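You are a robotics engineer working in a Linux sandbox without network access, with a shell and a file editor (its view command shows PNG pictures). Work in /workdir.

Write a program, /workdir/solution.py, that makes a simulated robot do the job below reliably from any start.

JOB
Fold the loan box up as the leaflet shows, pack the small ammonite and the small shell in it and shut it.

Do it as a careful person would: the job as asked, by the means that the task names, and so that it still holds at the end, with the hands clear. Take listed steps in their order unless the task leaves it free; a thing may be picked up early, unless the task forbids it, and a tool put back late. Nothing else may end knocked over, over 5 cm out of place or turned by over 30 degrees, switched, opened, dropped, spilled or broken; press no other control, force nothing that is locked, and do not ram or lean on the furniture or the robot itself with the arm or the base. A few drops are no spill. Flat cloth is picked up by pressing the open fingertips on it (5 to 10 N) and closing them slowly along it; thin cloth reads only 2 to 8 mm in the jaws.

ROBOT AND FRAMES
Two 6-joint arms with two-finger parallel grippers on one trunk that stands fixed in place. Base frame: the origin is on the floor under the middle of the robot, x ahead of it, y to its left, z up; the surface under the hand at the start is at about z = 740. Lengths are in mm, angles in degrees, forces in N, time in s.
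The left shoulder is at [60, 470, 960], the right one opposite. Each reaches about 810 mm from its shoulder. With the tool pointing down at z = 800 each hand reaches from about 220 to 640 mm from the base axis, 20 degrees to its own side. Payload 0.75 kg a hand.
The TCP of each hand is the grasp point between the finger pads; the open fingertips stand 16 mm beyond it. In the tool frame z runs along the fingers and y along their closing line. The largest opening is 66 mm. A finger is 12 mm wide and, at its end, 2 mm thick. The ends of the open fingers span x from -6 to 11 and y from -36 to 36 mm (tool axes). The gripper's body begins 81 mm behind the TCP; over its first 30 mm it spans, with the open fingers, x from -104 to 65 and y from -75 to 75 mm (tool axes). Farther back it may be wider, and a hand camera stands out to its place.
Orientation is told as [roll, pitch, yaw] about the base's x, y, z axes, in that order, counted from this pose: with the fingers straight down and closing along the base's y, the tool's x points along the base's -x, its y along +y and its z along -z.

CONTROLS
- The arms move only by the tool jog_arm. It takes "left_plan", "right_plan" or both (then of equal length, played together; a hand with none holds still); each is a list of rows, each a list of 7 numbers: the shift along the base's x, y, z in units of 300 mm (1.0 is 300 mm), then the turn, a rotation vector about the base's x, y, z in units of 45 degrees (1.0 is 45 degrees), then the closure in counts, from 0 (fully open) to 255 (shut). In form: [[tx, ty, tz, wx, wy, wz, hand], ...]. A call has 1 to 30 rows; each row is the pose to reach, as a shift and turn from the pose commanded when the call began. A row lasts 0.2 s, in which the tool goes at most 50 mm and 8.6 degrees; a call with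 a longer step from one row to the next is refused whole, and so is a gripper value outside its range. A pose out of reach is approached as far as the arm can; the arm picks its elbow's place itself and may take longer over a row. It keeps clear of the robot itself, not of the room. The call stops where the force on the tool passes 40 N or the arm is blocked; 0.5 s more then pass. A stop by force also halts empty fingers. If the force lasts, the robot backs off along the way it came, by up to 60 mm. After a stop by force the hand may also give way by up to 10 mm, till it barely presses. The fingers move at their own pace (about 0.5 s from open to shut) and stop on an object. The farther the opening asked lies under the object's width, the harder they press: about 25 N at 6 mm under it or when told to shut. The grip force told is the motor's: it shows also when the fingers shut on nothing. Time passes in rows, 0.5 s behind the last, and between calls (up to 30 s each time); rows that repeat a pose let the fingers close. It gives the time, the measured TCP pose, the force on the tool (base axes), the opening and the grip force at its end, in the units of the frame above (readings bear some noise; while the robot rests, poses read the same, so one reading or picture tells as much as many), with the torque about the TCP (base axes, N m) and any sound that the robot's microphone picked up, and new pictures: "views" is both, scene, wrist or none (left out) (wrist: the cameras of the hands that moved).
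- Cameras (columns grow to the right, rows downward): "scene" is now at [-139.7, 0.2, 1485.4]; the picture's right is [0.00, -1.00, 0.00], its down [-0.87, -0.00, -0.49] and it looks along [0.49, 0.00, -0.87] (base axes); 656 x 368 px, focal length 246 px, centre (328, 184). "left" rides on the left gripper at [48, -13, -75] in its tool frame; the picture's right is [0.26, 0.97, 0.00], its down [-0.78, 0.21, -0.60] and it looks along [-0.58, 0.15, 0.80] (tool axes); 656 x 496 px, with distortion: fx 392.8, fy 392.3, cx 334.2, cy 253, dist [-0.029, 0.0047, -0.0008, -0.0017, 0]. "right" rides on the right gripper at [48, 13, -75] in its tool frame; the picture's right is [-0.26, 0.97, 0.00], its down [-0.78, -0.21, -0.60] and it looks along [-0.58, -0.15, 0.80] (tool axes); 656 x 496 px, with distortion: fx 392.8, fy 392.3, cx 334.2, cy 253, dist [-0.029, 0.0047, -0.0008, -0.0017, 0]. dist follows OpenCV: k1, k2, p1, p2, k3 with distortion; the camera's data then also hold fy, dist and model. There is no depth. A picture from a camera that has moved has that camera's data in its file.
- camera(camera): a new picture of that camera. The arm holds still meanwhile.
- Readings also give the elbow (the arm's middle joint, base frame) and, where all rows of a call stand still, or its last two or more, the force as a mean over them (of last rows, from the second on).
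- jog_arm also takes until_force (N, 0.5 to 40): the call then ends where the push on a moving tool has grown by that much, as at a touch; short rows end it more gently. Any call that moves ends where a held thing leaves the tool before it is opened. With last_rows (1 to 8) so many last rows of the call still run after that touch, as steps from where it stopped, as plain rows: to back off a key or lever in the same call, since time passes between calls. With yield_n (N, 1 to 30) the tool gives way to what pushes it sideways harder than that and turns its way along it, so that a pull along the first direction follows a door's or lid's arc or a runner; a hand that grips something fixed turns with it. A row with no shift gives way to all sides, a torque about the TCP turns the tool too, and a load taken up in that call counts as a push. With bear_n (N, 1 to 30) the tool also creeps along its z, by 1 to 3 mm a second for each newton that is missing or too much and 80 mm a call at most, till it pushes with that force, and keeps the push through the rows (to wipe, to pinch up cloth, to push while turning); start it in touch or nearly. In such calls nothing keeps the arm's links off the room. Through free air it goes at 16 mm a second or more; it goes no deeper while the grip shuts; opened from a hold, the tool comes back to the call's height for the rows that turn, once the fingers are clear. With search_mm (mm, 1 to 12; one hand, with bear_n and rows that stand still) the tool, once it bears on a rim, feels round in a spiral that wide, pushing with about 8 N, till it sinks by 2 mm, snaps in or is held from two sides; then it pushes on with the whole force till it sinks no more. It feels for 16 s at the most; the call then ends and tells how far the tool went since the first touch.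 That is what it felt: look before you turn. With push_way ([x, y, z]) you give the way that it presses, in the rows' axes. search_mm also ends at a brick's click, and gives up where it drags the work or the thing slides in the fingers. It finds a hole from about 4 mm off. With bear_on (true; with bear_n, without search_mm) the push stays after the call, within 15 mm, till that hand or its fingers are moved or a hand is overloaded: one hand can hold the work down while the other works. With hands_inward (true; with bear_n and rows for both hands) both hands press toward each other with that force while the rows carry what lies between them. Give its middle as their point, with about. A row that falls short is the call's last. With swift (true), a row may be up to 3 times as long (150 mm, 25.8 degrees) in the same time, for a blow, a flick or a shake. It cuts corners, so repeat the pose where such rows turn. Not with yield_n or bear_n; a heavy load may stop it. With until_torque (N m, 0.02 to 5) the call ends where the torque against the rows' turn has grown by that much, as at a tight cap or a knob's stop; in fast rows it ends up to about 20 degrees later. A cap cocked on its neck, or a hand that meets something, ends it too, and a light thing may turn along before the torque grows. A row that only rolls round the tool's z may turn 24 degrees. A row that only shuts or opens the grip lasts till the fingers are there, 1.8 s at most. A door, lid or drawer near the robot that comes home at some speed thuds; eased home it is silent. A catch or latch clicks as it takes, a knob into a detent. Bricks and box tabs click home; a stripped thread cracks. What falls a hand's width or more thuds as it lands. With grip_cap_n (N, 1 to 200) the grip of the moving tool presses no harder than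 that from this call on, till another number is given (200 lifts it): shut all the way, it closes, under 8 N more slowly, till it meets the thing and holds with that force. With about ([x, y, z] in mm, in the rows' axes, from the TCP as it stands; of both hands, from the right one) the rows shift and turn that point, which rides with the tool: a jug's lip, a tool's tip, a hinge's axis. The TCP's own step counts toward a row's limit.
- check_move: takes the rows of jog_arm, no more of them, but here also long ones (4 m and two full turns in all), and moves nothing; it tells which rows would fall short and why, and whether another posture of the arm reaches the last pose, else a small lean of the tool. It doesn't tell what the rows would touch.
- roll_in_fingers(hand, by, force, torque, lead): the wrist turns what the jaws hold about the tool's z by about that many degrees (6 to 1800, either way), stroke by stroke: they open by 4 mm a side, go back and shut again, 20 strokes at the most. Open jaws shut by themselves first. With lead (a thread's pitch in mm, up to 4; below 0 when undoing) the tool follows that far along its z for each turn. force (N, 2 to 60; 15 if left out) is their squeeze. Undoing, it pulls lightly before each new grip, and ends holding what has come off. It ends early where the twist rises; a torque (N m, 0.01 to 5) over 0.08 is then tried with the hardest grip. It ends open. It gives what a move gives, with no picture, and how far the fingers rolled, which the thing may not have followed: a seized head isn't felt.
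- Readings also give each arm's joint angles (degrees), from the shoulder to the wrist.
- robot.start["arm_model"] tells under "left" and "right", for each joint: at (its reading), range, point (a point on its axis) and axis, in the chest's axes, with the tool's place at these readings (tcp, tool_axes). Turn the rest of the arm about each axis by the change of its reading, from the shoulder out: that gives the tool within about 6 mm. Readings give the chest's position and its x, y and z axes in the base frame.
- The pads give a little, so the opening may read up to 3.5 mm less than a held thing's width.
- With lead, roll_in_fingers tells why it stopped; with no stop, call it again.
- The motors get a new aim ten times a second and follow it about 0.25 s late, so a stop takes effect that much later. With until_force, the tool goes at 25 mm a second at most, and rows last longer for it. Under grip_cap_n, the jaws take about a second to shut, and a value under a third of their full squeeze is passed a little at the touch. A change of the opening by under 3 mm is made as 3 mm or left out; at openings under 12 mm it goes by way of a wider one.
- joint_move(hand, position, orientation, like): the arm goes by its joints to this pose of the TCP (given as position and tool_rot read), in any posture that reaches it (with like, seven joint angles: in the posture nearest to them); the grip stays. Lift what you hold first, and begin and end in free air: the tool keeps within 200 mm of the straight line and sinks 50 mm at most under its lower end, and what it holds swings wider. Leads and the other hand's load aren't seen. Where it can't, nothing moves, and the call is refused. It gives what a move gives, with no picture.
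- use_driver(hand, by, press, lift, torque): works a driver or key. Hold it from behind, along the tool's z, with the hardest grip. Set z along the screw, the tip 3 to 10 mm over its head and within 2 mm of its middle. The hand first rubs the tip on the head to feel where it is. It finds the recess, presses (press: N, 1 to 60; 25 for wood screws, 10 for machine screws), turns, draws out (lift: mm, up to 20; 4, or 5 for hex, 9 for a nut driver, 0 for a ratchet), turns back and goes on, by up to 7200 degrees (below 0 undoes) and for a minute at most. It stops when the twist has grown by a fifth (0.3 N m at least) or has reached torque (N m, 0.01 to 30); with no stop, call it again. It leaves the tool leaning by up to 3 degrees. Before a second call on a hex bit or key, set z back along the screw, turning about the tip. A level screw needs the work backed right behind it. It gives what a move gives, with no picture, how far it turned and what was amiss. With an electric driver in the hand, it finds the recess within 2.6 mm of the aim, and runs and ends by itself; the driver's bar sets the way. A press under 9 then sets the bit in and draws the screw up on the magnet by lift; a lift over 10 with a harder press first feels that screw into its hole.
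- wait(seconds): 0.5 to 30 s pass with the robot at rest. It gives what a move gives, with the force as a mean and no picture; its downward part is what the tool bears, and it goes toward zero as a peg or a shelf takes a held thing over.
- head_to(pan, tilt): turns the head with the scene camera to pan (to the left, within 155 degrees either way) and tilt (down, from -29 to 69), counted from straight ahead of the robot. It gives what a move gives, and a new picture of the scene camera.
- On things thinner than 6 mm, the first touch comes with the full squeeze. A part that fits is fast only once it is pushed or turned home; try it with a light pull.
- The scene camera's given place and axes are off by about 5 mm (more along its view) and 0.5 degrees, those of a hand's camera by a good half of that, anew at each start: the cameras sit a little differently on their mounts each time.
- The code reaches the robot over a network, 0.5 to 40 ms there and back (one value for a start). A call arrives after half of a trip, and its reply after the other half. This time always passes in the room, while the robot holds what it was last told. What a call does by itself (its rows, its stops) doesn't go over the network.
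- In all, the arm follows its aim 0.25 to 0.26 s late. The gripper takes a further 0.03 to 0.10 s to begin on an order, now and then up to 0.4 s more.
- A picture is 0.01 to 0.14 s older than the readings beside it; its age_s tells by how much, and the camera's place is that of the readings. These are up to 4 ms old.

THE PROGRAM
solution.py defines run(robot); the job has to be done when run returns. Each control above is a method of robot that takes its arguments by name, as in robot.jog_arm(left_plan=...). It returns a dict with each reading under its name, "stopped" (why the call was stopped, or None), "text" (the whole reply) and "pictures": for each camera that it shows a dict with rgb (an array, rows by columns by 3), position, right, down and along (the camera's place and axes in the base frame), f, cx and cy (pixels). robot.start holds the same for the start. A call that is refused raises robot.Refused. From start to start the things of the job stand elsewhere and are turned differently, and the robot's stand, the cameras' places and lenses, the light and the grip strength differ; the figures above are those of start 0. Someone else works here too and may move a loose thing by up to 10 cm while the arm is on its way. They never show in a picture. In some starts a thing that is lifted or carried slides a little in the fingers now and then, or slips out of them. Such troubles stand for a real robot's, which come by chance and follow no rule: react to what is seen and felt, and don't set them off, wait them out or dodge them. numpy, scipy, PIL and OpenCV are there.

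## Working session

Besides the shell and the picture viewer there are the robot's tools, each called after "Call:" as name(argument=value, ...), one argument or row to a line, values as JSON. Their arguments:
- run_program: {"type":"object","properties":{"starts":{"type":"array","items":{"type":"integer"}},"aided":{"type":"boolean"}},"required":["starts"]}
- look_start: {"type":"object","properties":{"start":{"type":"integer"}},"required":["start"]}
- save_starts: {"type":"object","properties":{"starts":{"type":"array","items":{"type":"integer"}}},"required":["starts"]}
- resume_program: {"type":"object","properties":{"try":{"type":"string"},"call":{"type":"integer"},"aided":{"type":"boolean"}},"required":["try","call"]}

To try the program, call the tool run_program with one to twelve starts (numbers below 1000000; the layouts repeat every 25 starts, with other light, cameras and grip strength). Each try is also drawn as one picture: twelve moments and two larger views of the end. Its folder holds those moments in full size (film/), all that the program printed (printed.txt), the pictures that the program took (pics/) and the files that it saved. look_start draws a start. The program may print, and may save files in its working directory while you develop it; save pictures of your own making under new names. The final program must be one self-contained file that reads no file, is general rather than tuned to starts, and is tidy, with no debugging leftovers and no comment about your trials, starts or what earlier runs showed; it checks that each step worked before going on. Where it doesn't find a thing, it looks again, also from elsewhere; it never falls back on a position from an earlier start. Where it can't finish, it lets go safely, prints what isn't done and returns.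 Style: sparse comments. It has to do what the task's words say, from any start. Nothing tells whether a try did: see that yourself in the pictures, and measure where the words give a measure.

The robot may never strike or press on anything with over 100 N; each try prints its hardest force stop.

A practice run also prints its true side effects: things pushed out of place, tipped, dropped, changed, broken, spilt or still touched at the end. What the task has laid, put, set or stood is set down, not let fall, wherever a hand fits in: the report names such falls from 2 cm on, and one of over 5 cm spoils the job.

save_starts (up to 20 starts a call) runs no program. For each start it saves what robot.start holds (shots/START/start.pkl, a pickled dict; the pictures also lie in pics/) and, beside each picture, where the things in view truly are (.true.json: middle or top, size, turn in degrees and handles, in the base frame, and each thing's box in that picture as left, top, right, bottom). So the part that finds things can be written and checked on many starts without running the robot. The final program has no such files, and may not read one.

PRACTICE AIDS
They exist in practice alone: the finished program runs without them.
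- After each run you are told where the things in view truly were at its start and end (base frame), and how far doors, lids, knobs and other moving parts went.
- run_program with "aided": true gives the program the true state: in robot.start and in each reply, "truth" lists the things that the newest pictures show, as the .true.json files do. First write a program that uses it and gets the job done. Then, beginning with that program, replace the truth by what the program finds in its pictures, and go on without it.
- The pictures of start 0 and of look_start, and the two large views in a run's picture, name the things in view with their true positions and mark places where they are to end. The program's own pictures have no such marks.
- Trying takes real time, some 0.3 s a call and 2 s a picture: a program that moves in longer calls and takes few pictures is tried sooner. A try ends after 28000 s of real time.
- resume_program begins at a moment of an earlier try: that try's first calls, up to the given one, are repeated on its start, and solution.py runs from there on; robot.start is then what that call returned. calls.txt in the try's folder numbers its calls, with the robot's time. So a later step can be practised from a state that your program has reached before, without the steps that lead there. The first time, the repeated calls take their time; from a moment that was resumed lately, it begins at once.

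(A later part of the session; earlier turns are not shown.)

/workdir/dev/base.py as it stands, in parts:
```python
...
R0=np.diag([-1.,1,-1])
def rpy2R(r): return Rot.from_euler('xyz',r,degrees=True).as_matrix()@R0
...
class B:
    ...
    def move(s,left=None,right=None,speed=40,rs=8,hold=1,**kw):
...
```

View /workdir/m.png

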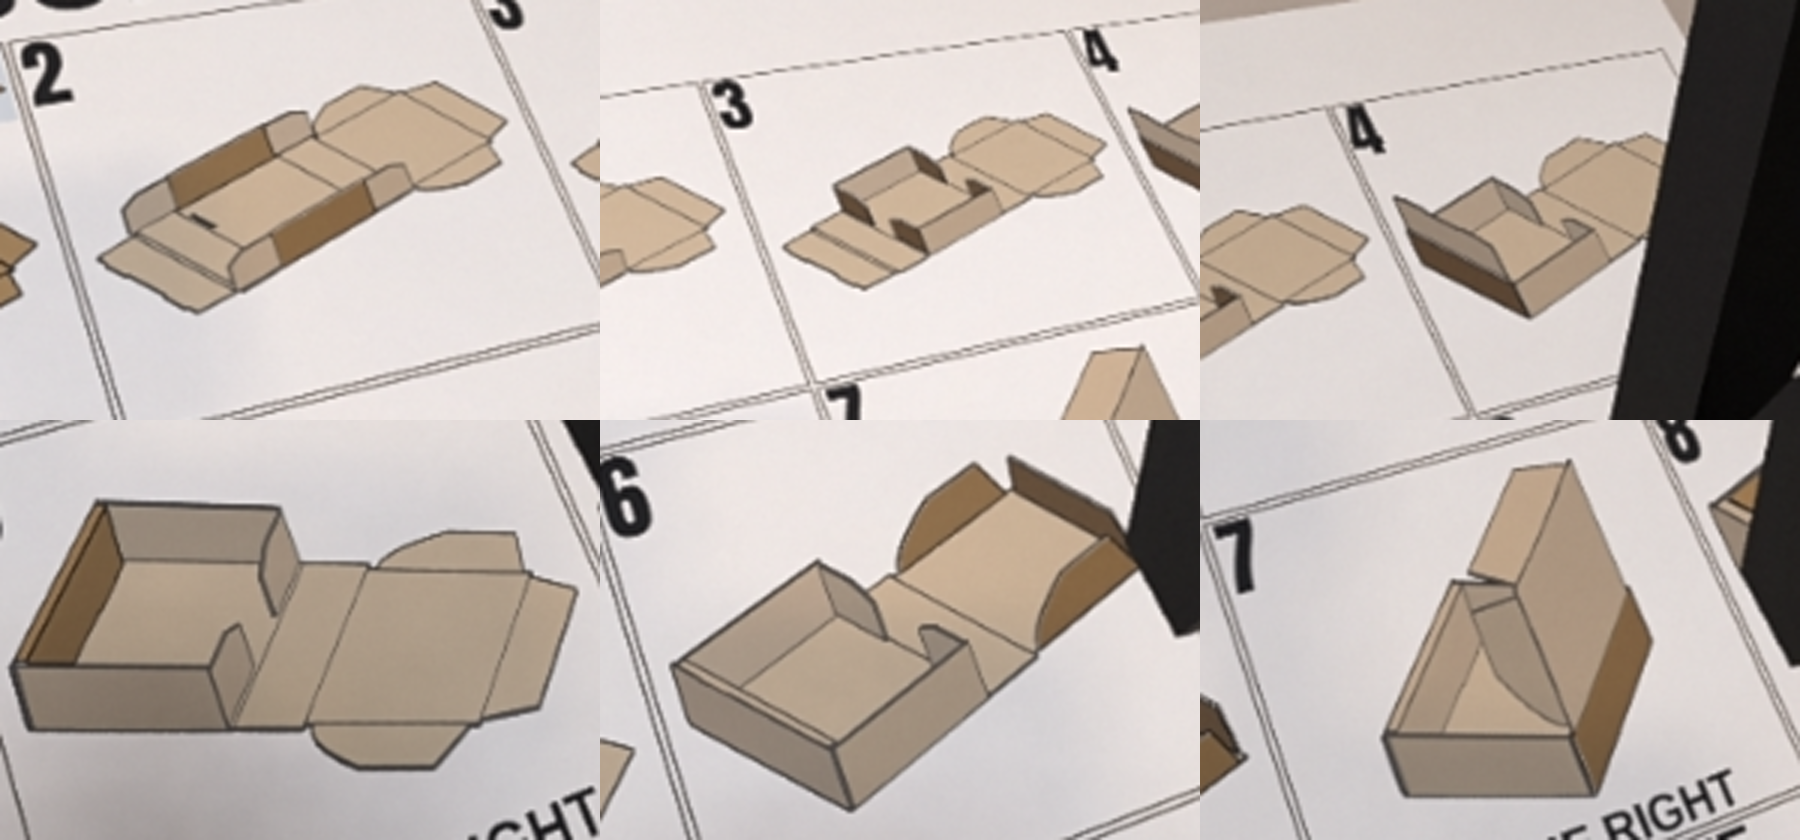

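```bash
cd /workdir; cat > dev/geo.py <<'EOF'
import json,numpy as np,collections
from scipy.optimize import least_squares
D=[]
for i in range(25):
    d={}
    for c in('scene','left','right'):
        for t in json.load(open(f'shots/{i}/pics/000_{c}.true.json'))['things']: d[t['name']]=t
    D.append(d)
obs=[]
for i,d in enumerate(D):
    for n,t in d.items():
        if not n.startswith('loan'): continue
        for k in('centre','pivot','handles','top'):
            if k in t: obs.append((i,(n,k),np.array(t[k]).reshape(-1)[:2]))
keys=sorted({o[1] for o in obs})
P=np.array([[*d['loan box']['centre'][:2],np.radians(d['loan box']['yaw'])] for d in D])
P0=P.copy()
def loc(i,p): 
    c,s=np.cos(P[i,2]),np.sin(P[i,2]); v=p-P[i,:2]; return np.array([c*v[0]+s*v[1],-s*v[0]+c*v[1]])
for it in range(10):
    M={k:np.mean([loc(i,p) for i,kk,p in obs if kk==k],0) for k in keys}
    for i in range(25):
        a=np.array([M[k] for j,k,p in obs if j==i]); b=np.array([p for j,k,p in obs if j==i])
        am,bm=a-a.mean(0),b-b.mean(0); th=np.arctan2((am[:,0]*bm[:,1]-am[:,1]*bm[:,0]).sum(),(am*bm).sum())
        c,s=np.cos(th),np.sin(th); P[i]=[*(b.mean(0)-np.array([[c,-s],[s,c]])@a.mean(0)),th]
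for k in keys:
    v=np.array([loc(i,p) for i,kk,p in obs if kk==k]); print(k,v.mean(0).round(1),v.std(0).round(1),len(v))
np.save('dev/truepose.npy',P)
for i,d in enumerate(D):
    if 'box leaflet' in d: print(i,d['box leaflet']['centre'],d['box leaflet']['yaw'],end='; ')
print({n for d in D for n in d if not n.startswith('loan')})
EOF
python3 dev/geo.py; python3 -c "
import pickle
for i in range(0,25,3):
    s=pickle.load(open(f'shots/{i}/start.pkl','rb'))['pictures']
    print([(k,v['f'],v['cx'],v['cy'],v.get('dist'),v['rgb'].shape) for k,v in s.items() if k!='left'])
"
```

```text
('loan box', 'centre') [-0.  0.] [0.3 0.3] 25
('loan box back wall', 'centre') [ 0.2 93.7] [0.2 0.3] 25
('loan box back wall', 'pivot') [ 0.  69.1] [0.3 0.2] 25
('loan box front wall', 'centre') [ -0.1 -93.9] [0.3 0.3] 25
('loan box front wall', 'pivot') [ -0.2 -69.1] [0.3 0.3] 25
('loan box inner wall', 'centre') [  -0.3 -149.1] [0.3 0.3] 21
('loan box inner wall', 'handles') [  -0.3 -165.3] [0.3 0.3] 21
('loan box inner wall', 'pivot') [  -0.2 -124.9] [0.2 0.3] 21
('loan box inside', 'top') [-0.1  1.7] [0.3 0.3] 25
('loan box left back ear', 'centre') [-105.7   93.3] [0.2 0.2] 25
('loan box left back ear', 'handles') [-95.9 114.4] [0.3 0.3] 25
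('loan box left back ear', 'pivot') [-106.6   65.9] [0.3 0.2] 25
('loan box left front ear', 'centre') [-106.3  -94.9] [0.3 0.2] 20
('loan box left front ear', 'handles') [ -96.4 -117.5] [0.3 0.3] 20
('loan box left front ear', 'pivot') [-106.8  -65.5] [0.3 0.3] 20
('loan box left lid wing', 'centre') [-95.  185.4] [0.3 0.3] 17
('loan box left lid wing', 'handles') [-109.6  196.8] [0.2 0.4] 17
('loan box left lid wing', 'pivot') [-76.7 182.4] [0.3 0.2] 17
('loan box left side', 'centre') [-1.062e+02  1.000e-01] [0.3 0.3] 24
('loan box left side', 'pivot') [-81.5   0.2] [0.3 0.3] 24
('loan box lid', 'centre') [  0.2 182.2] [0.3 0.3] 24
('loan box lid', 'pivot') [  0.4 118. ] [0.3 0.3] 24
('loan box lid flap', 'centre') [  0.5 266.3] [0.2 0.2] 9
('loan box lid flap', 'handles') [  0.7 278.9] [0.3 0.3] 9
('loan box lid flap', 'pivot') [  0.6 246.1] [0.3 0.2] 9
('loan box right back ear', 'centre') [106.3  93.2] [0.3 0.3] 19
('loan box right back ear', 'handles') [102.1 114.1] [0.2 0.2] 19
('loan box right back ear', 'pivot') [106.8  65.5] [0.3 0.3] 19
('loan box right front ear', 'centre') [105.8 -95.3] [0.3 0.2] 19
('loan box right front ear', 'handles') [ 101.6 -117.8] [0.3 0.2] 19
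('loan box right front ear', 'pivot') [106.7 -65.9] [0.2 0.3] 19
('loan box right lid wing', 'centre') [ 95.6 185.1] [0.3 0.3] 17
('loan box right lid wing', 'handles') [110.4 196.4] [0.2 0.2] 17
('loan box right lid wing', 'pivot') [ 77.5 182.3] [0.2 0.3] 17
('loan box right side', 'centre') [106.1  -0.2] [0.3 0.3] 22
('loan box right side', 'pivot') [81.6 -0.3] [0.3 0.2] 22
('loan box wall top', 'centre') [-1.000e-01 -1.217e+02] [0.3 0.2] 25
('loan box wall top', 'pivot') [  -0.3 -118.1] [0.3 0.4] 25
3 [632.0, -460.0, 873.0] -136.0; 11 [607.0, -61.0, 873.0] -93.0; 14 [693.0, -71.0, 873.0] -78.0; 20 [693.0, -249.0, 873.0] -108.0; {'box leaflet', 'small shell', 'small ammonite'}
[('scene', 245.9, 328.0, 184.0, None, (368, 656, 3)), ('right', 392.8, 334.2, 253.0, array([-0.029 ,  0.0047, -0.0008, -0.0017,  0.    ]), (496, 656, 3))]
[('scene', 259.2, 328.0, 184.0, None, (368, 656, 3)), ('right', 392.8, 334.2, 253.0, array([-0.029 ,  0.0047, -0.0008, -0.0017,  0.    ]), (496, 656, 3))]
[('scene', 283.3, 328.0, 184.0, None, (368, 656, 3)), ('right', 392.8, 334.2, 253.0, array([-0.029 ,  0.0047, -0.0008, -0.0017,  0.    ]), (496, 656, 3))]
[('scene', 263.3, 328.0, 184.0, None, (368, 656, 3)), ('right', 392.8, 334.2, 253.0, array([-0.029 ,  0.0047, -0.0008, -0.0017,  0.    ]), (496, 656, 3))]
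[('scene', 279.7, 328.0, 184.0, None, (368, 656, 3)), ('right', 392.8, 334.2, 253.0, array([-0.029 ,  0.0047, -0.0008, -0.0017,  0.    ]), (496, 656, 3))]
[('scene', 278.3, 328.0, 184.0, None, (368, 656, 3)), ('right', 392.8, 334.2, 253.0, array([-0.029 ,  0.0047, -0.0008, -0.0017,  0.    ]), (496, 656, 3))]
[('scene', 276.9, 328.0, 184.0, None, (368, 656, 3)), ('right', 392.8, 334.2, 253.0, array([-0.029 ,  0.0047, -0.0008, -0.0017,  0.    ]), (496, 656, 3))]
[('scene', 301.1, 328.0, 184.0, None, (368, 656, 3)), ('right', 392.8, 334.2, 253.0, array([-0.029 ,  0.0047, -0.0008, -0.0017,  0.    ]), (496, 656, 3))]
[('scene', 267.5, 328.0, 184.0, None, (368, 656, 3)), ('right', 392.8, 334.2, 253.0, array([-0.029 ,  0.0047, -0.0008, -0.0017,  0.    ]), (496, 656, 3))]
```

```bash
cd /workdir; cat > dev/top.py <<'EOF'
import pickle,numpy as np,cv2
def proj(c,P):
    d=P-c['position']; z=d@c['along']; x=d@c['right']/z; y=d@c['down']/z
    if c.get('dist') is not None:
        k1,k2,p1,p2,k3=c['dist']; r=x*x+y*y; g=1+k1*r+k2*r*r
        x,y=x*g+2*p1*x*y+p2*(r+2*x*x),y*g+p1*(r+2*y*y)+2*p2*x*y
    return np.stack([c['f']*x+c['cx'],c.get('fy',c['f'])*y+c['cy']],-1)
if __name__=='__main__':
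  ims=[]
  for i in range(25):
    c=pickle.load(open(f'shots/{i}/start.pkl','rb'))['pictures']['scene']
    X,Y=np.meshgrid(np.arange(900,150,-3.),np.arange(550,-650,-3.),indexing='ij')
    uv=proj(c,np.stack([X,Y,X*0+740],-1)).astype(np.float32)
    im=cv2.remap(c['rgb'][...,::-1],uv[...,0],uv[...,1],cv2.INTER_LINEAR)
    for x in range(200,900,100): cv2.line(im,(0,(900-x)//3),(8,(900-x)//3),(0,255,255))
    cv2.line(im,(0,(900-500)//3),(400,(900-500)//3),(0,160,0)); cv2.line(im,(550//3,0),(550//3,250),(0,160,0))
    cv2.putText(im,str(i),(12,20),0,.7,(0,255,255),2); ims.append(im)
  cv2.imwrite('m.png',np.vstack([np.hstack(ims[i*5:i*5+5]) for i in range(5)]))
EOF
python3 dev/top.py
```

```text
(no output)
```

View /workdir/m.png

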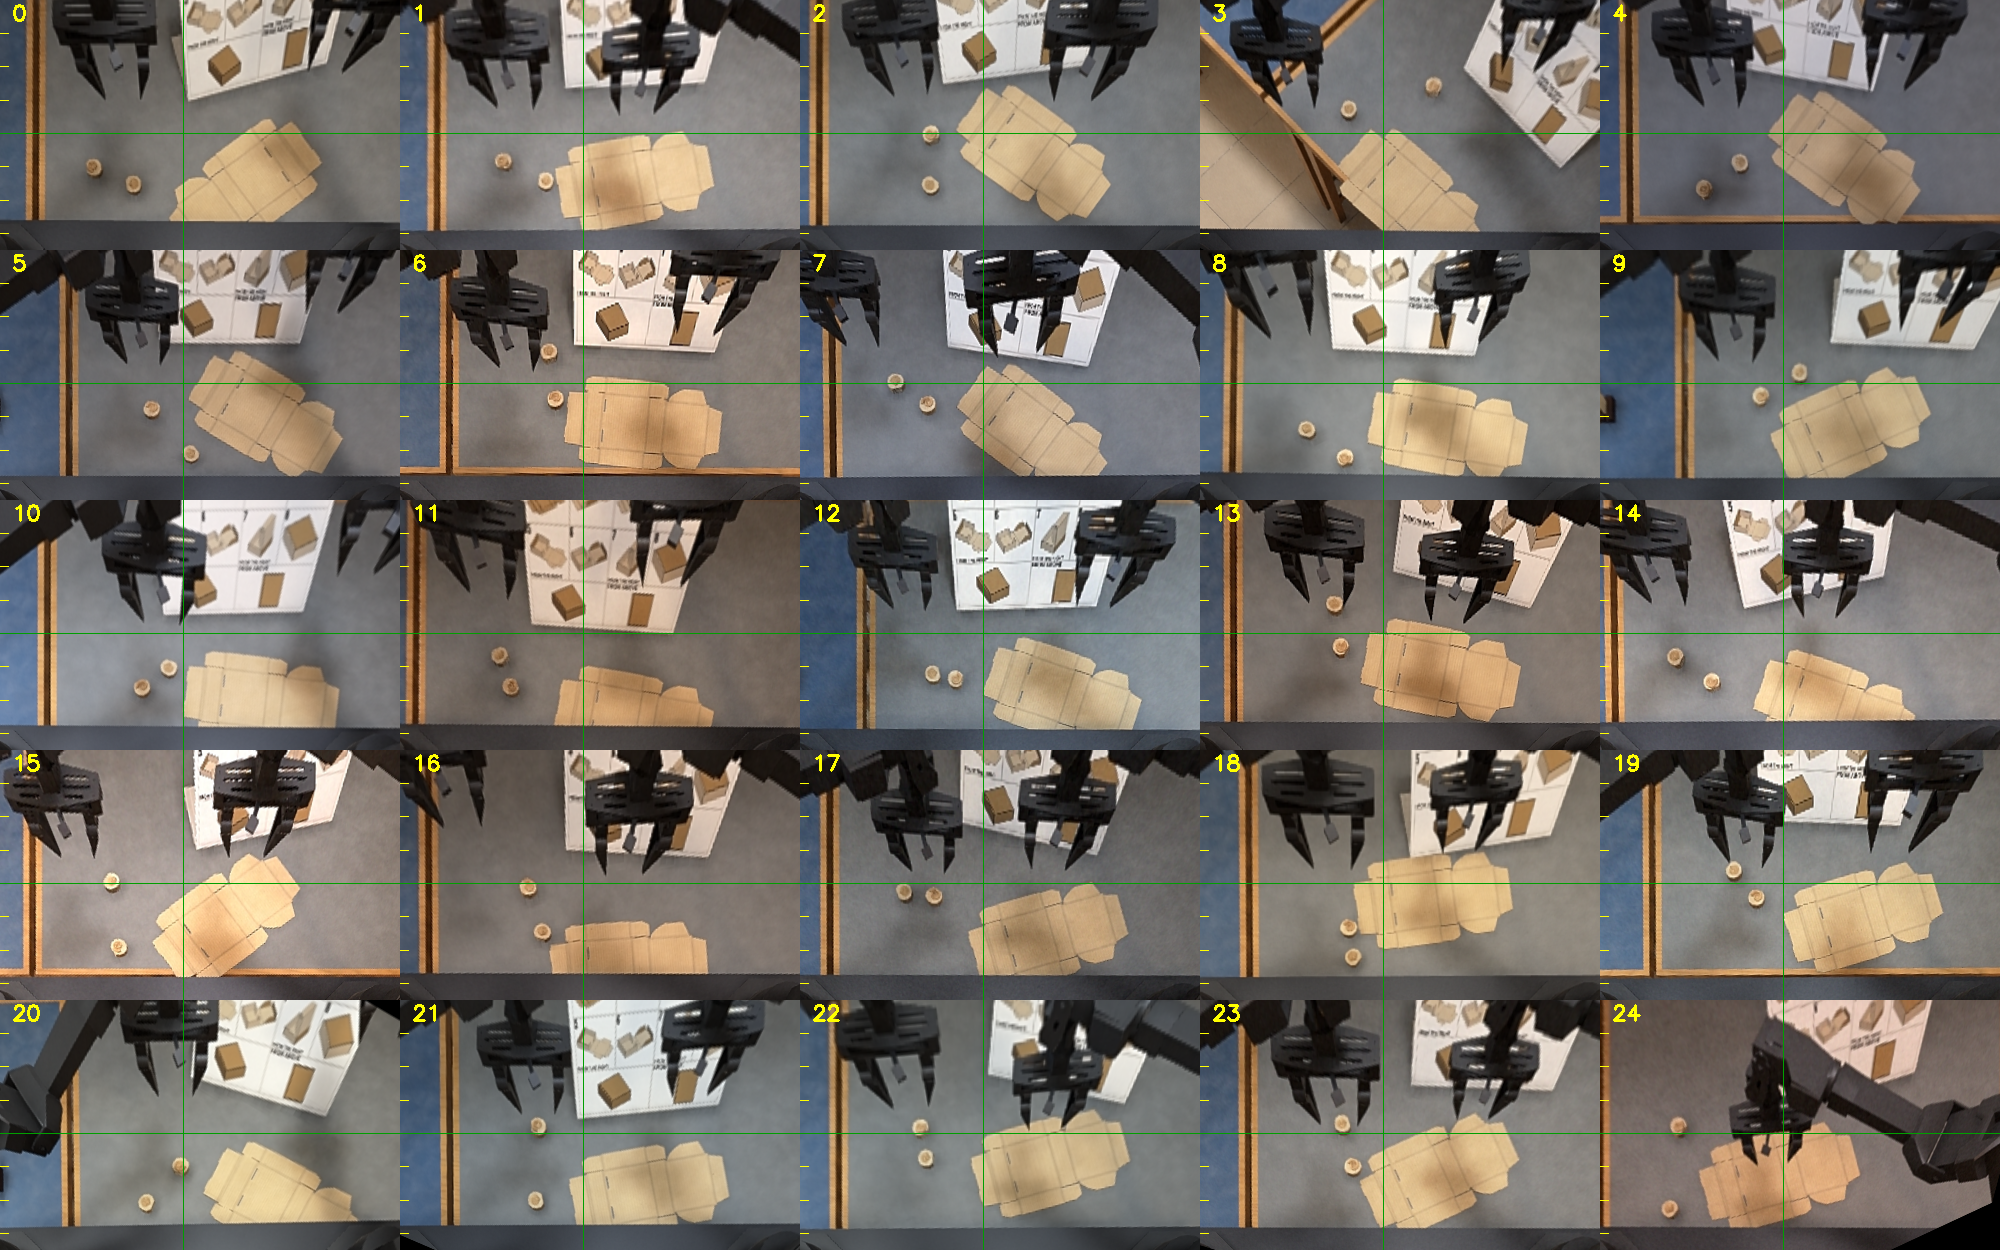

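```bash
cd /workdir; cat > dev/kin.py <<'EOF'
import numpy as np
from scipy.spatial.transform import Rotation as Rot
SIDE={'left':-1,'right':1}
UPPER,BEND,FORE,HAND=305.94,np.arctan2(60,300),300.,199.7
RT=np.array([[0,0,1.],[0,1,0],[-1,0,0]])
def Rx(a): c,s=np.cos(a),np.sin(a); return np.array([[1,0,0],[0,c,-s],[0,s,c]])
def Ry(a): c,s=np.cos(a),np.sin(a); return np.array([[c,0,s],[0,1,0],[-s,0,c]])
def Rz(a): c,s=np.cos(a),np.sin(a); return np.array([[c,-s,0],[s,c,0],[0,0,1]])
def fk(h,q,full=False):
    s=SIDE[h]; S=np.array([60,-470.*s,960])
    A=Rz(s*q[0]); E=S+A@Ry(q[1]+BEND)@[0,0,UPPER]
    F=A@Ry(q[1]+q[2]-np.pi/2); W=E+F[:,0]*FORE
    G=F@Rx(s*q[3]); H=G@Ry(q[4]); R=H@Rx(s*q[5])@RT
    p=W+R[:,2]*HAND
    if full: return p,R,np.array([S,S,E,W,W,W]),np.array([[0,0,s],A[:,1],A[:,1],s*F[:,0],G[:,1],s*H[:,0]])
    return p,R
def ik(h,p,R,flip=False):
    s=SIDE[h]; d=p-R[:,2]*HAND-[60,-470.*s,960]
    az=np.arctan2(d[1],d[0]); r=np.hypot(d[0],d[1]); L=np.hypot(r,d[2])
    if L>UPPER+FORE-1: return None
    a=np.arctan2(r,d[2])-np.arccos((UPPER**2+L*L-FORE**2)/(2*UPPER*L))
    b=np.pi-np.arccos((UPPER**2+FORE**2-L*L)/(2*UPPER*FORE))
    q2,q3=a-BEND,b+BEND
    M=(Rz(az)@Ry(q2+q3-np.pi/2)).T@R@RT.T
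    k=-1 if flip else 1
    return np.array([s*az,q2,q3,s*np.arctan2(k*M[1,0],-k*M[2,0]),k*np.arccos(np.clip(M[0,0],-1,1)),s*np.arctan2(k*M[0,1],k*M[0,2])])
def qread(r,h): return np.radians(np.delete(r[h+'_joint angles'],2))
EOF
cat > dev/t.py <<'EOF'
import sys; sys.path.insert(0,'dev')
from base import *; from kin import *
for i in range(0,25,4):
    s=pickle.load(open(f'shots/{i}/start.pkl','rb'))
    for h in SIDE:
        q=qread(s,h); p,R=fk(h,q); pr,Rr=np.array(s[h+'_position']),rpy2R(s[h+'_tool_rot']); c=s['pictures'][h]
        print(i,h,(p-pr).round(1),np.degrees(Rot.from_matrix(R@Rr.T).as_rotvec()).round(2),np.degrees(ik(h,pr,Rr)-q).round(2),(Rr.T@(c['position']-pr)).round(1),(Rr.T@c['right']).round(4),(Rr.T@c['along']).round(4))
EOF
python3 dev/t.py
python3 -c "
import cv2, numpy as np
ims=[cv2.imread(f'shots/{i}/pics/000_right.png')[90:290,130:530] for i in range(12)]
cv2.imwrite('m.png',np.vstack([np.hstack(ims[i*4:i*4+4]) for i in range(3)]))"
```

```text
0 left [ 0.5 -0.2  0.2] [-0.04 -0.01  0.01] [ 0.04 -0.07  0.14 -0.02 -0.03  0.03] [ 47.8 -12.1 -74.3] [ 2.555e-01  9.668e-01 -1.000e-04] [-0.5762  0.1524  0.8029]
0 right [ 0.2  0.3 -0. ] [ 0.04  0.02 -0.01] [ 0.   -0.06  0.07 -0.04 -0.01  0.  ] [ 47.8  12.5 -74.7] [-2.571e-01  9.665e-01 -9.000e-04] [-0.5758 -0.1524  0.8032]
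4 left [-0.1 -0.7 -0.5] [ 0.11  0.06 -0.09] [-0.07 -0.2   0.21  0.02 -0.13  0.02] [ 47.8 -12.7 -74.3] [ 2.565e-01  9.665e-01 -9.000e-04] [-0.5766  0.1538  0.8025]
4 right [ 0.1 -0.1 -0.1] [-0.05  0.09 -0.01] [ 0.03 -0.07  0.08 -0.02 -0.1   0.02] [ 47.6  12.8 -74.9] [-2.562e-01  9.667e-01  1.000e-04] [-0.5763 -0.1529  0.8028]
8 left [ 0.2 -0.2 -0.3] [ 0.05  0.07 -0.09] [ 0.01 -0.12  0.09 -0.01 -0.06  0.1 ] [ 47.8 -12.1 -74.4] [ 2.573e-01  9.663e-01 -7.000e-04] [-0.5768  0.1542  0.8022]
8 right [-0.   0.4 -0.3] [-0.14  0.08  0.09] [-0.06 -0.17  0.2   0.05 -0.19  0.03] [ 47.5  12.6 -75.1] [-2.540e-01  9.673e-01 -2.000e-04] [-0.5778 -0.1516  0.802 ]
12 left [ 0.4 -0.4  0.2] [-0.01  0.05 -0.09] [ 0.01 -0.12  0.22 -0.04 -0.13  0.11] [ 47.7 -12.2 -74.3] [ 0.2575  0.9663 -0.0013] [-0.5751  0.1544  0.8034]
12 right [0.1 0.3 0. ] [0.07 0.01 0.08] [ 0.   -0.02  0.04 -0.06  0.02  0.09] [ 47.5  12.5 -74.8] [-2.529e-01  9.675e-01 -2.000e-04] [-0.5769 -0.1507  0.8028]
16 left [ 0.9 -0.4 -0.4] [ 0.    0.07 -0.09] [ 0.06 -0.22  0.22 -0.04 -0.05  0.16] [ 47.6 -12.3 -74.4] [ 2.543e-01  9.671e-01 -4.000e-04] [-0.5775  0.1522  0.8021]
16 right [-0.1  0.2 -0.3] [-0.02  0.08 -0.01] [-0.   -0.07  0.05 -0.06 -0.04 -0.01] [ 47.5  12.8 -74.8] [-0.2567  0.9664 -0.0021] [-0.5775 -0.1516  0.802 ]Traceback (most recent call last):
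  File "/workdir/dev/t.py", line 7, in <module>
    print(i,h,(p-pr).round(1),np.degrees(Rot.from_matrix(R@Rr.T).as_rotvec()).round(2),np.degrees(ik(h,pr,Rr)-q).round(2),(Rr.T@(c['position']-pr)).round(1),(Rr.T@c['right']).round(4),(Rr.T@c['along']).round(4))
                                                                                                  ~~~~~~~~~~~^~
TypeError: unsupported operand type(s) for -: 'NoneType' and 'float'
```

View /workdir/m.png

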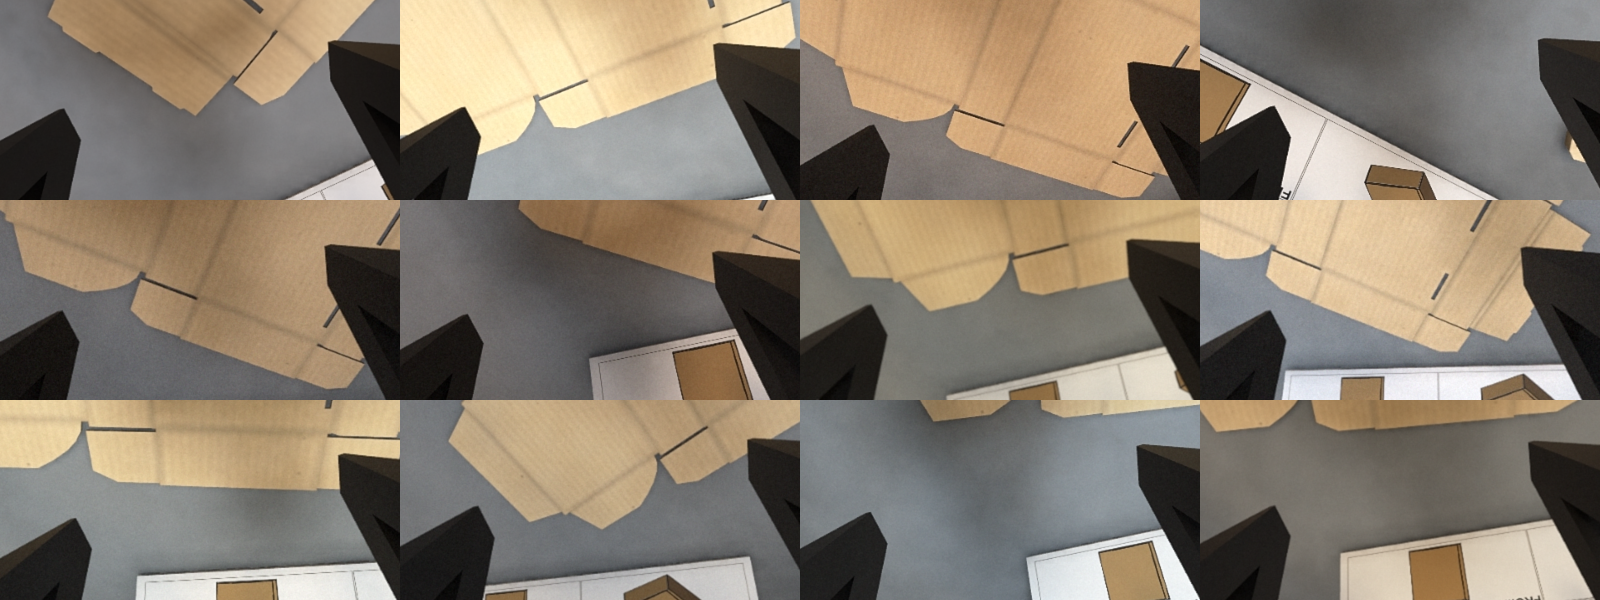

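```bash
cd /workdir; cat > dev/collect.py <<'EOF'
CAMP={'left':np.array([47.7,-12.3,-74.4]),'right':np.array([47.6,12.6,-74.9])}
CAMA={'left':np.array([-0.5765,0.153,0.8026]),'right':np.array([-0.5765,-0.152,0.8026])}
def tiltR(az,tilt,yaw):
    az=np.radians(az); return Rot.from_rotvec(np.radians(tilt)*np.array([np.sin(az),-np.cos(az),0])).as_matrix()@Rz(np.radians(yaw))@R0
def okq(q): return q is not None and abs(q[3])<2.6 and 0.3<q[4]<2.1 and abs(q[5])<2.9 and q[1]<1.15 and q[2]>0.4
def run(robot):
    b=B(robot); rng=np.random.default_rng(1); log=[]
    def rec(tag):
        r=dict(b.last); r['tag']=tag; r['cmd']=dict(b.cmd); log.append(r)
    rec('start')
    box=[t for t in robot.start['truth'] if t['name']=='loan box'][0]['centre']
    park={'left':([280,330,1000],rpy2R([0,0,0])),'right':([280,-400,1000],rpy2R([0,0,0]))}
    b.move(**park,views='both'); rec('park')
    for h in('right','left'):
        n=0
        while n<22:
            R=tiltR(SIDE[h]*rng.uniform(20,130),rng.uniform(0,45),rng.uniform(-110,110)+SIDE[h]*40)
            tgt=np.array(box)+[rng.uniform(-30,30),rng.uniform(-100,50),0]
            a=R@(CAMA[h]+[0.15,0,0.1]); a/=np.linalg.norm(a)
            if a[2]>-0.65: continue
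            p=tgt-a*rng.uniform(170,330)-R@CAMP[h]
            if not(790<p[2]<1020 and 290<p[0]<480): continue
            p0,Rc=b.cmd[h]; w=Rot.from_matrix(R@Rc.T).as_rotvec()
            qs=[ik(h,p0+(p-p0)*t,Rot.from_rotvec(w*t).as_matrix()@Rc) for t in np.linspace(0,1,12)]
            if not all(map(okq,qs)) or np.abs(np.diff(qs,axis=0)).max()>0.5: continue
            if (p-R[:,2]*120)[0]<290 and p[2]<880: continue
            b.move(**{h:(p,R,0)},views='wrist'); rec(h); n+=1
        b.move(**{h:([380,-100*SIDE[h],900],rpy2R([0,0,0]))})
        for g in(0,60,120,180,255):
            b.move(**{h:(*b.cmd[h],g)},hold=4,views='wrist'); rec(h+'grip')
        b.move(**{h:(*park[h],0)})
    pickle.dump(log,open('log.pkl','wb'))
EOF
cat dev/base.py dev/kin.py dev/collect.py > solution.py
```

```text
(no output)
```

Call:
run_program(
  starts=[1,8],
  aided=true,
)

```text
start 1: the program ran to its end; ended at 152 s after 59 calls; force stops 0; side effects: none; picture: runs/004_start1/film.png
truly, at the start (base frame, mm): loan box middle [360.0, -92.0, 741.0], turned -170.0 degrees; small ammonite middle [420.0, 243.0, 751.0], turned -99.0 degrees; loan box inside top [360.0, -94.0, 743.0], turned -170.0 degrees; small shell middle [359.0, 117.0, 751.0], turned 174.0 degrees; loan box right side middle [255.0, -110.0, 741.0], turned to -0.0 degrees (shut 90.0, open 0.0); loan box back wall middle [376.0, -184.0, 741.0], turned to -0.0 degrees (shut 90.0, open 0.0); loan box front wall middle [343.0, 1.0, 741.0], turned to -0.0 degrees (shut 90.0, open 0.0); loan box right back ear middle [271.0, -202.0, 741.0], turned to 0.0 degrees (shut 90.0, open 0.0); loan box wall top middle [339.0, 28.0, 741.0], turned to -0.0 degrees (shut 90.0, open 0.0);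 loan box right front ear middle [239.0, -17.0, 741.0], turned to -0.0 degrees (shut 90.0, open 0.0); loan box left side middle [464.0, -73.0, 741.0], turned to -0.0 degrees (shut 90.0, open 0.0); loan box inner wall middle [334.0, 55.0, 741.0], turned to 0.0 degrees (shut 90.0, open 0.0); loan box left back ear middle [480.0, -165.0, 741.0], turned to 0.0 degrees (shut 90.0, open 0.0); loan box left front ear middle [448.0, 20.0, 741.0], turned to -0.0 degrees (shut 90.0, open 0.0); loan box lid middle [391.0, -271.0, 741.0], turned to 0.0 degrees (shut 90.0, open 0.0); loan box right lid wing middle [298.0, -291.0, 741.0], turned to 0.0 degrees (shut 90.0, open 0.0)
truly, at the end (base frame, mm): loan box middle [360.0, -92.0, 741.0], turned -170.0 degrees; small ammonite middle [420.0, 243.0, 751.0], turned -99.0 degrees; loan box inside top [360.0, -94.0, 743.0], turned -170.0 degrees; small shell middle [359.0, 117.0, 751.0], turned 174.0 degrees; loan box right lid wing middle [298.0, -291.0, 741.0], turned to 0.0 degrees (shut 90.0, open 0.0); loan box lid flap middle [406.0, -354.0, 741.0], turned to 0.0 degrees (shut 90.0, open 0.0); loan box lid middle [391.0, -271.0, 741.0], turned to 0.0 degrees (shut 90.0, open 0.0); loan box right back ear middle [271.0, -202.0, 741.0], turned to 0.0 degrees (shut 90.0, open 0.0); loan box back wall middle [376.0, -184.0, 741.0], turned to -0.0 degrees (shut 90.0, open 0.0); loan box left lid wing middle [486.0, -258.0, 741.0], turned to 0.0 degrees (shut 90.0, open 0.0); loan box inner wall middle [334.0, 55.0, 741.0], turned to 0.0 degrees (shut 90.0, open 0.0); loan box right side middle [255.0, -110.0, 741.0], turned to -0.0 degrees (shut 90.0, open 0.0); loan box wall top middle [339.0, 28.0, 741.0], turned to -0.0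 degrees (shut 90.0, open 0.0); loan box left back ear middle [480.0, -165.0, 741.0], turned to 0.0 degrees (shut 90.0, open 0.0); loan box front wall middle [343.0, 1.0, 741.0], turned to -0.0 degrees (shut 90.0, open 0.0); girdle plate middle [420.0, 678.0, 801.0], turned 0.0 degrees
truly, parts that move: loan box right side turns from 90 (shut) to 0 (open) degrees: -0 at the start, -0 to -0 on the way, -0 at the end; loan box back wall turns from 90 (shut) to 0 (open) degrees: -0 at the start, -0 to -0 on the way, -0 at the end; loan box front wall turns from 90 (shut) to 0 (open) degrees: -0 at the start, -0 to -0 on the way, -0 at the end; loan box right back ear turns from 90 (shut) to 0 (open) degrees: 0 at the start, 0 to 0 on the way, 0 at the end; loan box wall top turns from 90 (shut) to 0 (open) degrees: -0 at the start, -0 to -0 on the way, -0 at the end; loan box right front ear turns from 90 (shut) to 0 (open) degrees: -0 at the start, -0 to -0 on the way, -0 at the end; loan box left side turns from 90 (shut) to 0 (open) degrees: -0 at the start, -0 to -0 on the way, -0 at the end; loan box inner wall turns from 90 (shut) to 0 (open) degrees: 0 at the start, 0 to 0 on the way, 0 at the end

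start 8: the program ran to its end; ended at 146 s after 59 calls; force stops 0; side effects: none; picture: runs/004_start8/film.png
truly, at the start (base frame, mm): loan box middle [367.0, -132.0, 741.0], turned 171.0 degrees; small ammonite middle [269.0, 115.0, 751.0], turned -74.0 degrees; loan box inside top [367.0, -133.0, 743.0], turned 171.0 degrees; small shell middle [348.0, 226.0, 751.0], turned -105.0 degrees; loan box left side middle [472.0, -149.0, 741.0], turned to -0.0 degrees (shut 90.0, open 0.0); loan box back wall middle [352.0, -224.0, 741.0], turned to -0.0 degrees (shut 90.0, open 0.0); loan box front wall middle [382.0, -39.0, 741.0], turned to -0.0 degrees (shut 90.0, open 0.0); loan box left back ear middle [457.0, -241.0, 741.0], turned to 0.0 degrees (shut 90.0, open 0.0); loan box right side middle [262.0, -115.0, 741.0], turned to -0.0 degrees (shut 90.0, open 0.0); loan box left front ear middle [487.0, -55.0, 741.0], turned to -0.0 degrees (shut 90.0, open 0.0); loan box wall top middle [386.0, -12.0, 741.0], turned to -0.0 degrees (shut 90.0, open 0.0); loan box right back ear middle [247.0, -207.0, 741.0], turned to 0.0 degrees (shut 90.0, open 0.0); loan box inner wall middle [391.0, 15.0, 741.0], turned to 0.0 degrees (shut 90.0, open 0.0); loan box lid middle [338.0, -312.0, 741.0], turned to -0.0 degrees (shut 90.0, open 0.0); loan box right front ear middle [277.0, -21.0, 741.0], turned to -0.0 degrees (shut 90.0, open 0.0); loan box left lid wing middle [432.0, -330.0, 741.0], turned to 0.0 degrees (shut 90.0, open 0.0)
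truly, at the end (base frame, mm): loan box middle [367.0, -132.0, 741.0], turned 171.0 degrees; small ammonite middle [269.0, 115.0, 751.0], turned -74.0 degrees; loan box inside top [367.0, -133.0, 743.0], turned 171.0 degrees; small shell middle [348.0, 226.0, 751.0], turned -105.0 degrees; loan box lid flap middle [324.0, -395.0, 741.0], turned to 0.0 degrees (shut 90.0, open 0.0); loan box lid middle [338.0, -312.0, 741.0], turned to -0.0 degrees (shut 90.0, open 0.0); loan box right lid wing middle [243.0, -299.0, 741.0], turned to 0.0 degrees (shut 90.0, open 0.0); loan box left lid wing middle [432.0, -330.0, 741.0], turned to 0.0 degrees (shut 90.0, open 0.0); loan box back wall middle [352.0, -224.0, 741.0], turned to -0.0 degrees (shut 90.0, open 0.0); loan box right back ear middle [247.0, -207.0, 741.0], turned to 0.0 degrees (shut 90.0, open 0.0); loan box left back ear middle [457.0, -241.0, 741.0], turned to 0.0 degrees (shut 90.0, open 0.0); loan box right side middle [262.0, -115.0, 741.0], turned to -0.0 degrees (shut 90.0, open 0.0); loan box left side middle [472.0, -149.0, 741.0], turned to -0.0 degrees (shut 90.0, open 0.0); loan box inner wall middle [391.0, 15.0, 741.0], turned to 0.0 degrees (shut 90.0, open 0.0); loan box right front ear middle [277.0, -21.0, 741.0], turned to -0.0 degrees (shut 90.0, open 0.0); girdle plate middle [420.0, 678.0, 801.0], turned 0.0 degrees
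truly, parts that move: loan box left side turns from 90 (shut) to 0 (open) degrees: -0 at the start, -0 to -0 on the way, -0 at the end; loan box back wall turns from 90 (shut) to 0 (open) degrees: -0 at the start, -0 to -0 on the way, -0 at the end; loan box front wall turns from 90 (shut) to 0 (open) degrees: -0 at the start, -0 to -0 on the way, -0 at the end; loan box left back ear turns from 90 (shut) to 0 (open) degrees: 0 at the start, 0 to 0 on the way, 0 at the end; loan box right side turns from 90 (shut) to 0 (open) degrees: -0 at the start, -0 to -0 on the way, -0 at the end; loan box left front ear turns from 90 (shut) to 0 (open) degrees: -0 at the start, -0 to -0 on the way, -0 at the end; loan box wall top turns from 90 (shut) to 0 (open) degrees: -0 at the start, -0 to -0 on the way, -0 at the end; loan box right back ear turns from 90 (shut) to 0 (open) degrees: 0 at the start, 0 to 0 on the way, 0 at the end
```

```bash
cd /workdir; ls runs runs/*_start1
```

```text
runs:
003_start0
004_start1
004_start8

runs/004_start1:
calls.txt
film
film.png
log.pkl
pics
printed.txt
solution.py
```

```bash
cd /workdir; cat > dev/t.py <<'EOF'
import sys; sys.path.insert(0,'dev')
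from base import *; from kin import *; from top import proj
P=np.load('dev/truepose.npy')[1]
L=pickle.load(open('runs/004_start1/log.pkl','rb'))
ims=[]
for r in [r for r in L if r['tag']=='right'][:12]:
    c=r['pictures']['right']
    Y,X=np.meshgrid(np.arange(-200,310,1.),np.arange(-160,160,1.))
    W=np.stack([X,Y,X*0],-1)@Rz(P[2]).T+[P[0],P[1],743]
    uv=proj(c,W).astype(np.float32); uv[(W-c['position'])@c['along']<20]=-1
    im=cv2.remap(c['rgb'][...,::-1],uv[...,0],uv[...,1],cv2.INTER_LINEAR)
    cv2.rectangle(im,(200-69,160-82),(200+69,160+82),(0,0,255)); cv2.rectangle(im,(200+118,160-77),(200+246,160+77),(0,0,255))
    ims.append(im)
cv2.imwrite('m.png',np.vstack([np.hstack(ims[i*3:i*3+3]) for i in range(4)]))
EOF
python3 dev/t.py
```

```text
(no output)
```

View /workdir/m.png

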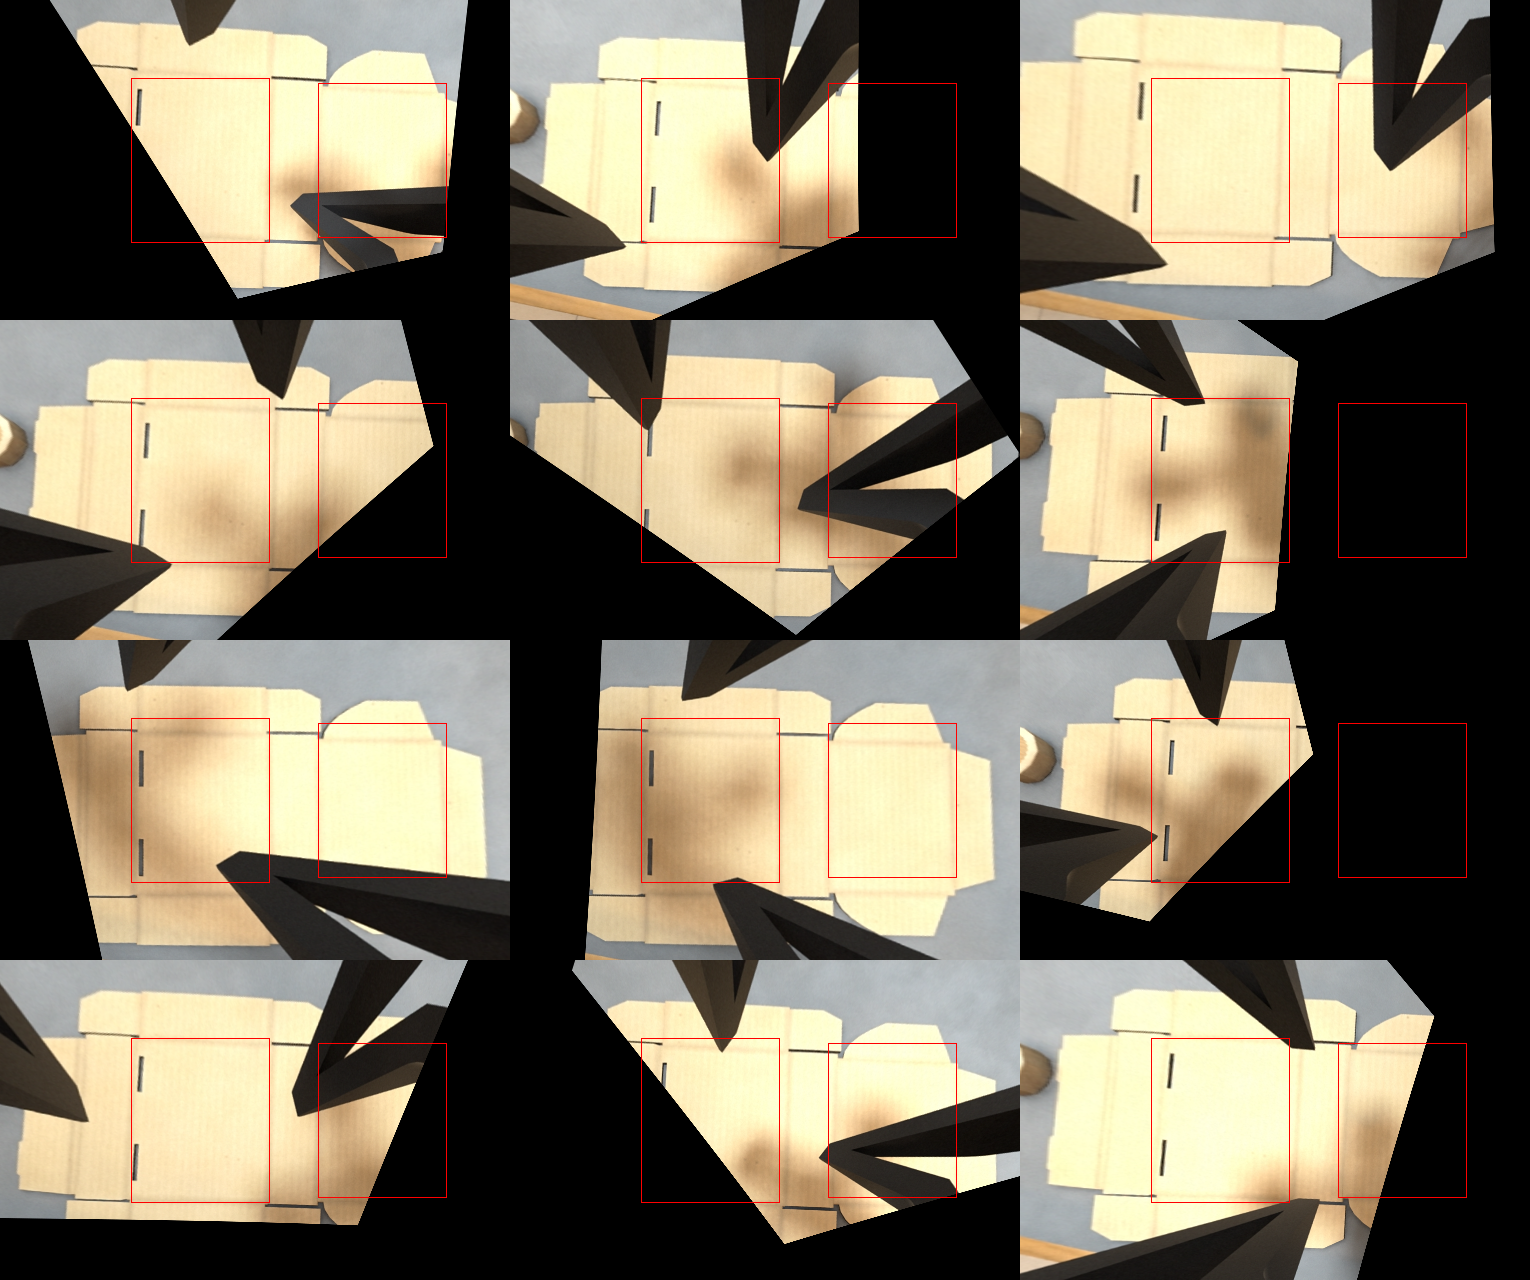

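```bash
cd /workdir; cat > dev/t.py <<'EOF'
import sys; sys.path.insert(0,'dev')
from base import *
L=pickle.load(open('runs/004_start8/log.pkl','rb'))
a=[r['pictures']['right']['rgb'][::-1,::-1,::-1] for r in L if r['tag']=='rightgrip']
b=[r['pictures']['left']['rgb'][::-1,::-1,::-1] for r in L if r['tag']=='left']
print([r['right_finger_gap'] for r in L if r['tag']=='rightgrip'])
g=lambda im:(255*(im/255.)**0.6).astype(np.uint8)
cv2.imwrite('m.png',np.vstack([np.hstack([g(a[0]),g(a[1]),g(a[2])]),np.hstack([b[3],b[6],b[10]])]))
EOF
python3 dev/t.py
```

```text
[66.0, 50.0, 35.0, 19.0, 0.0]
```

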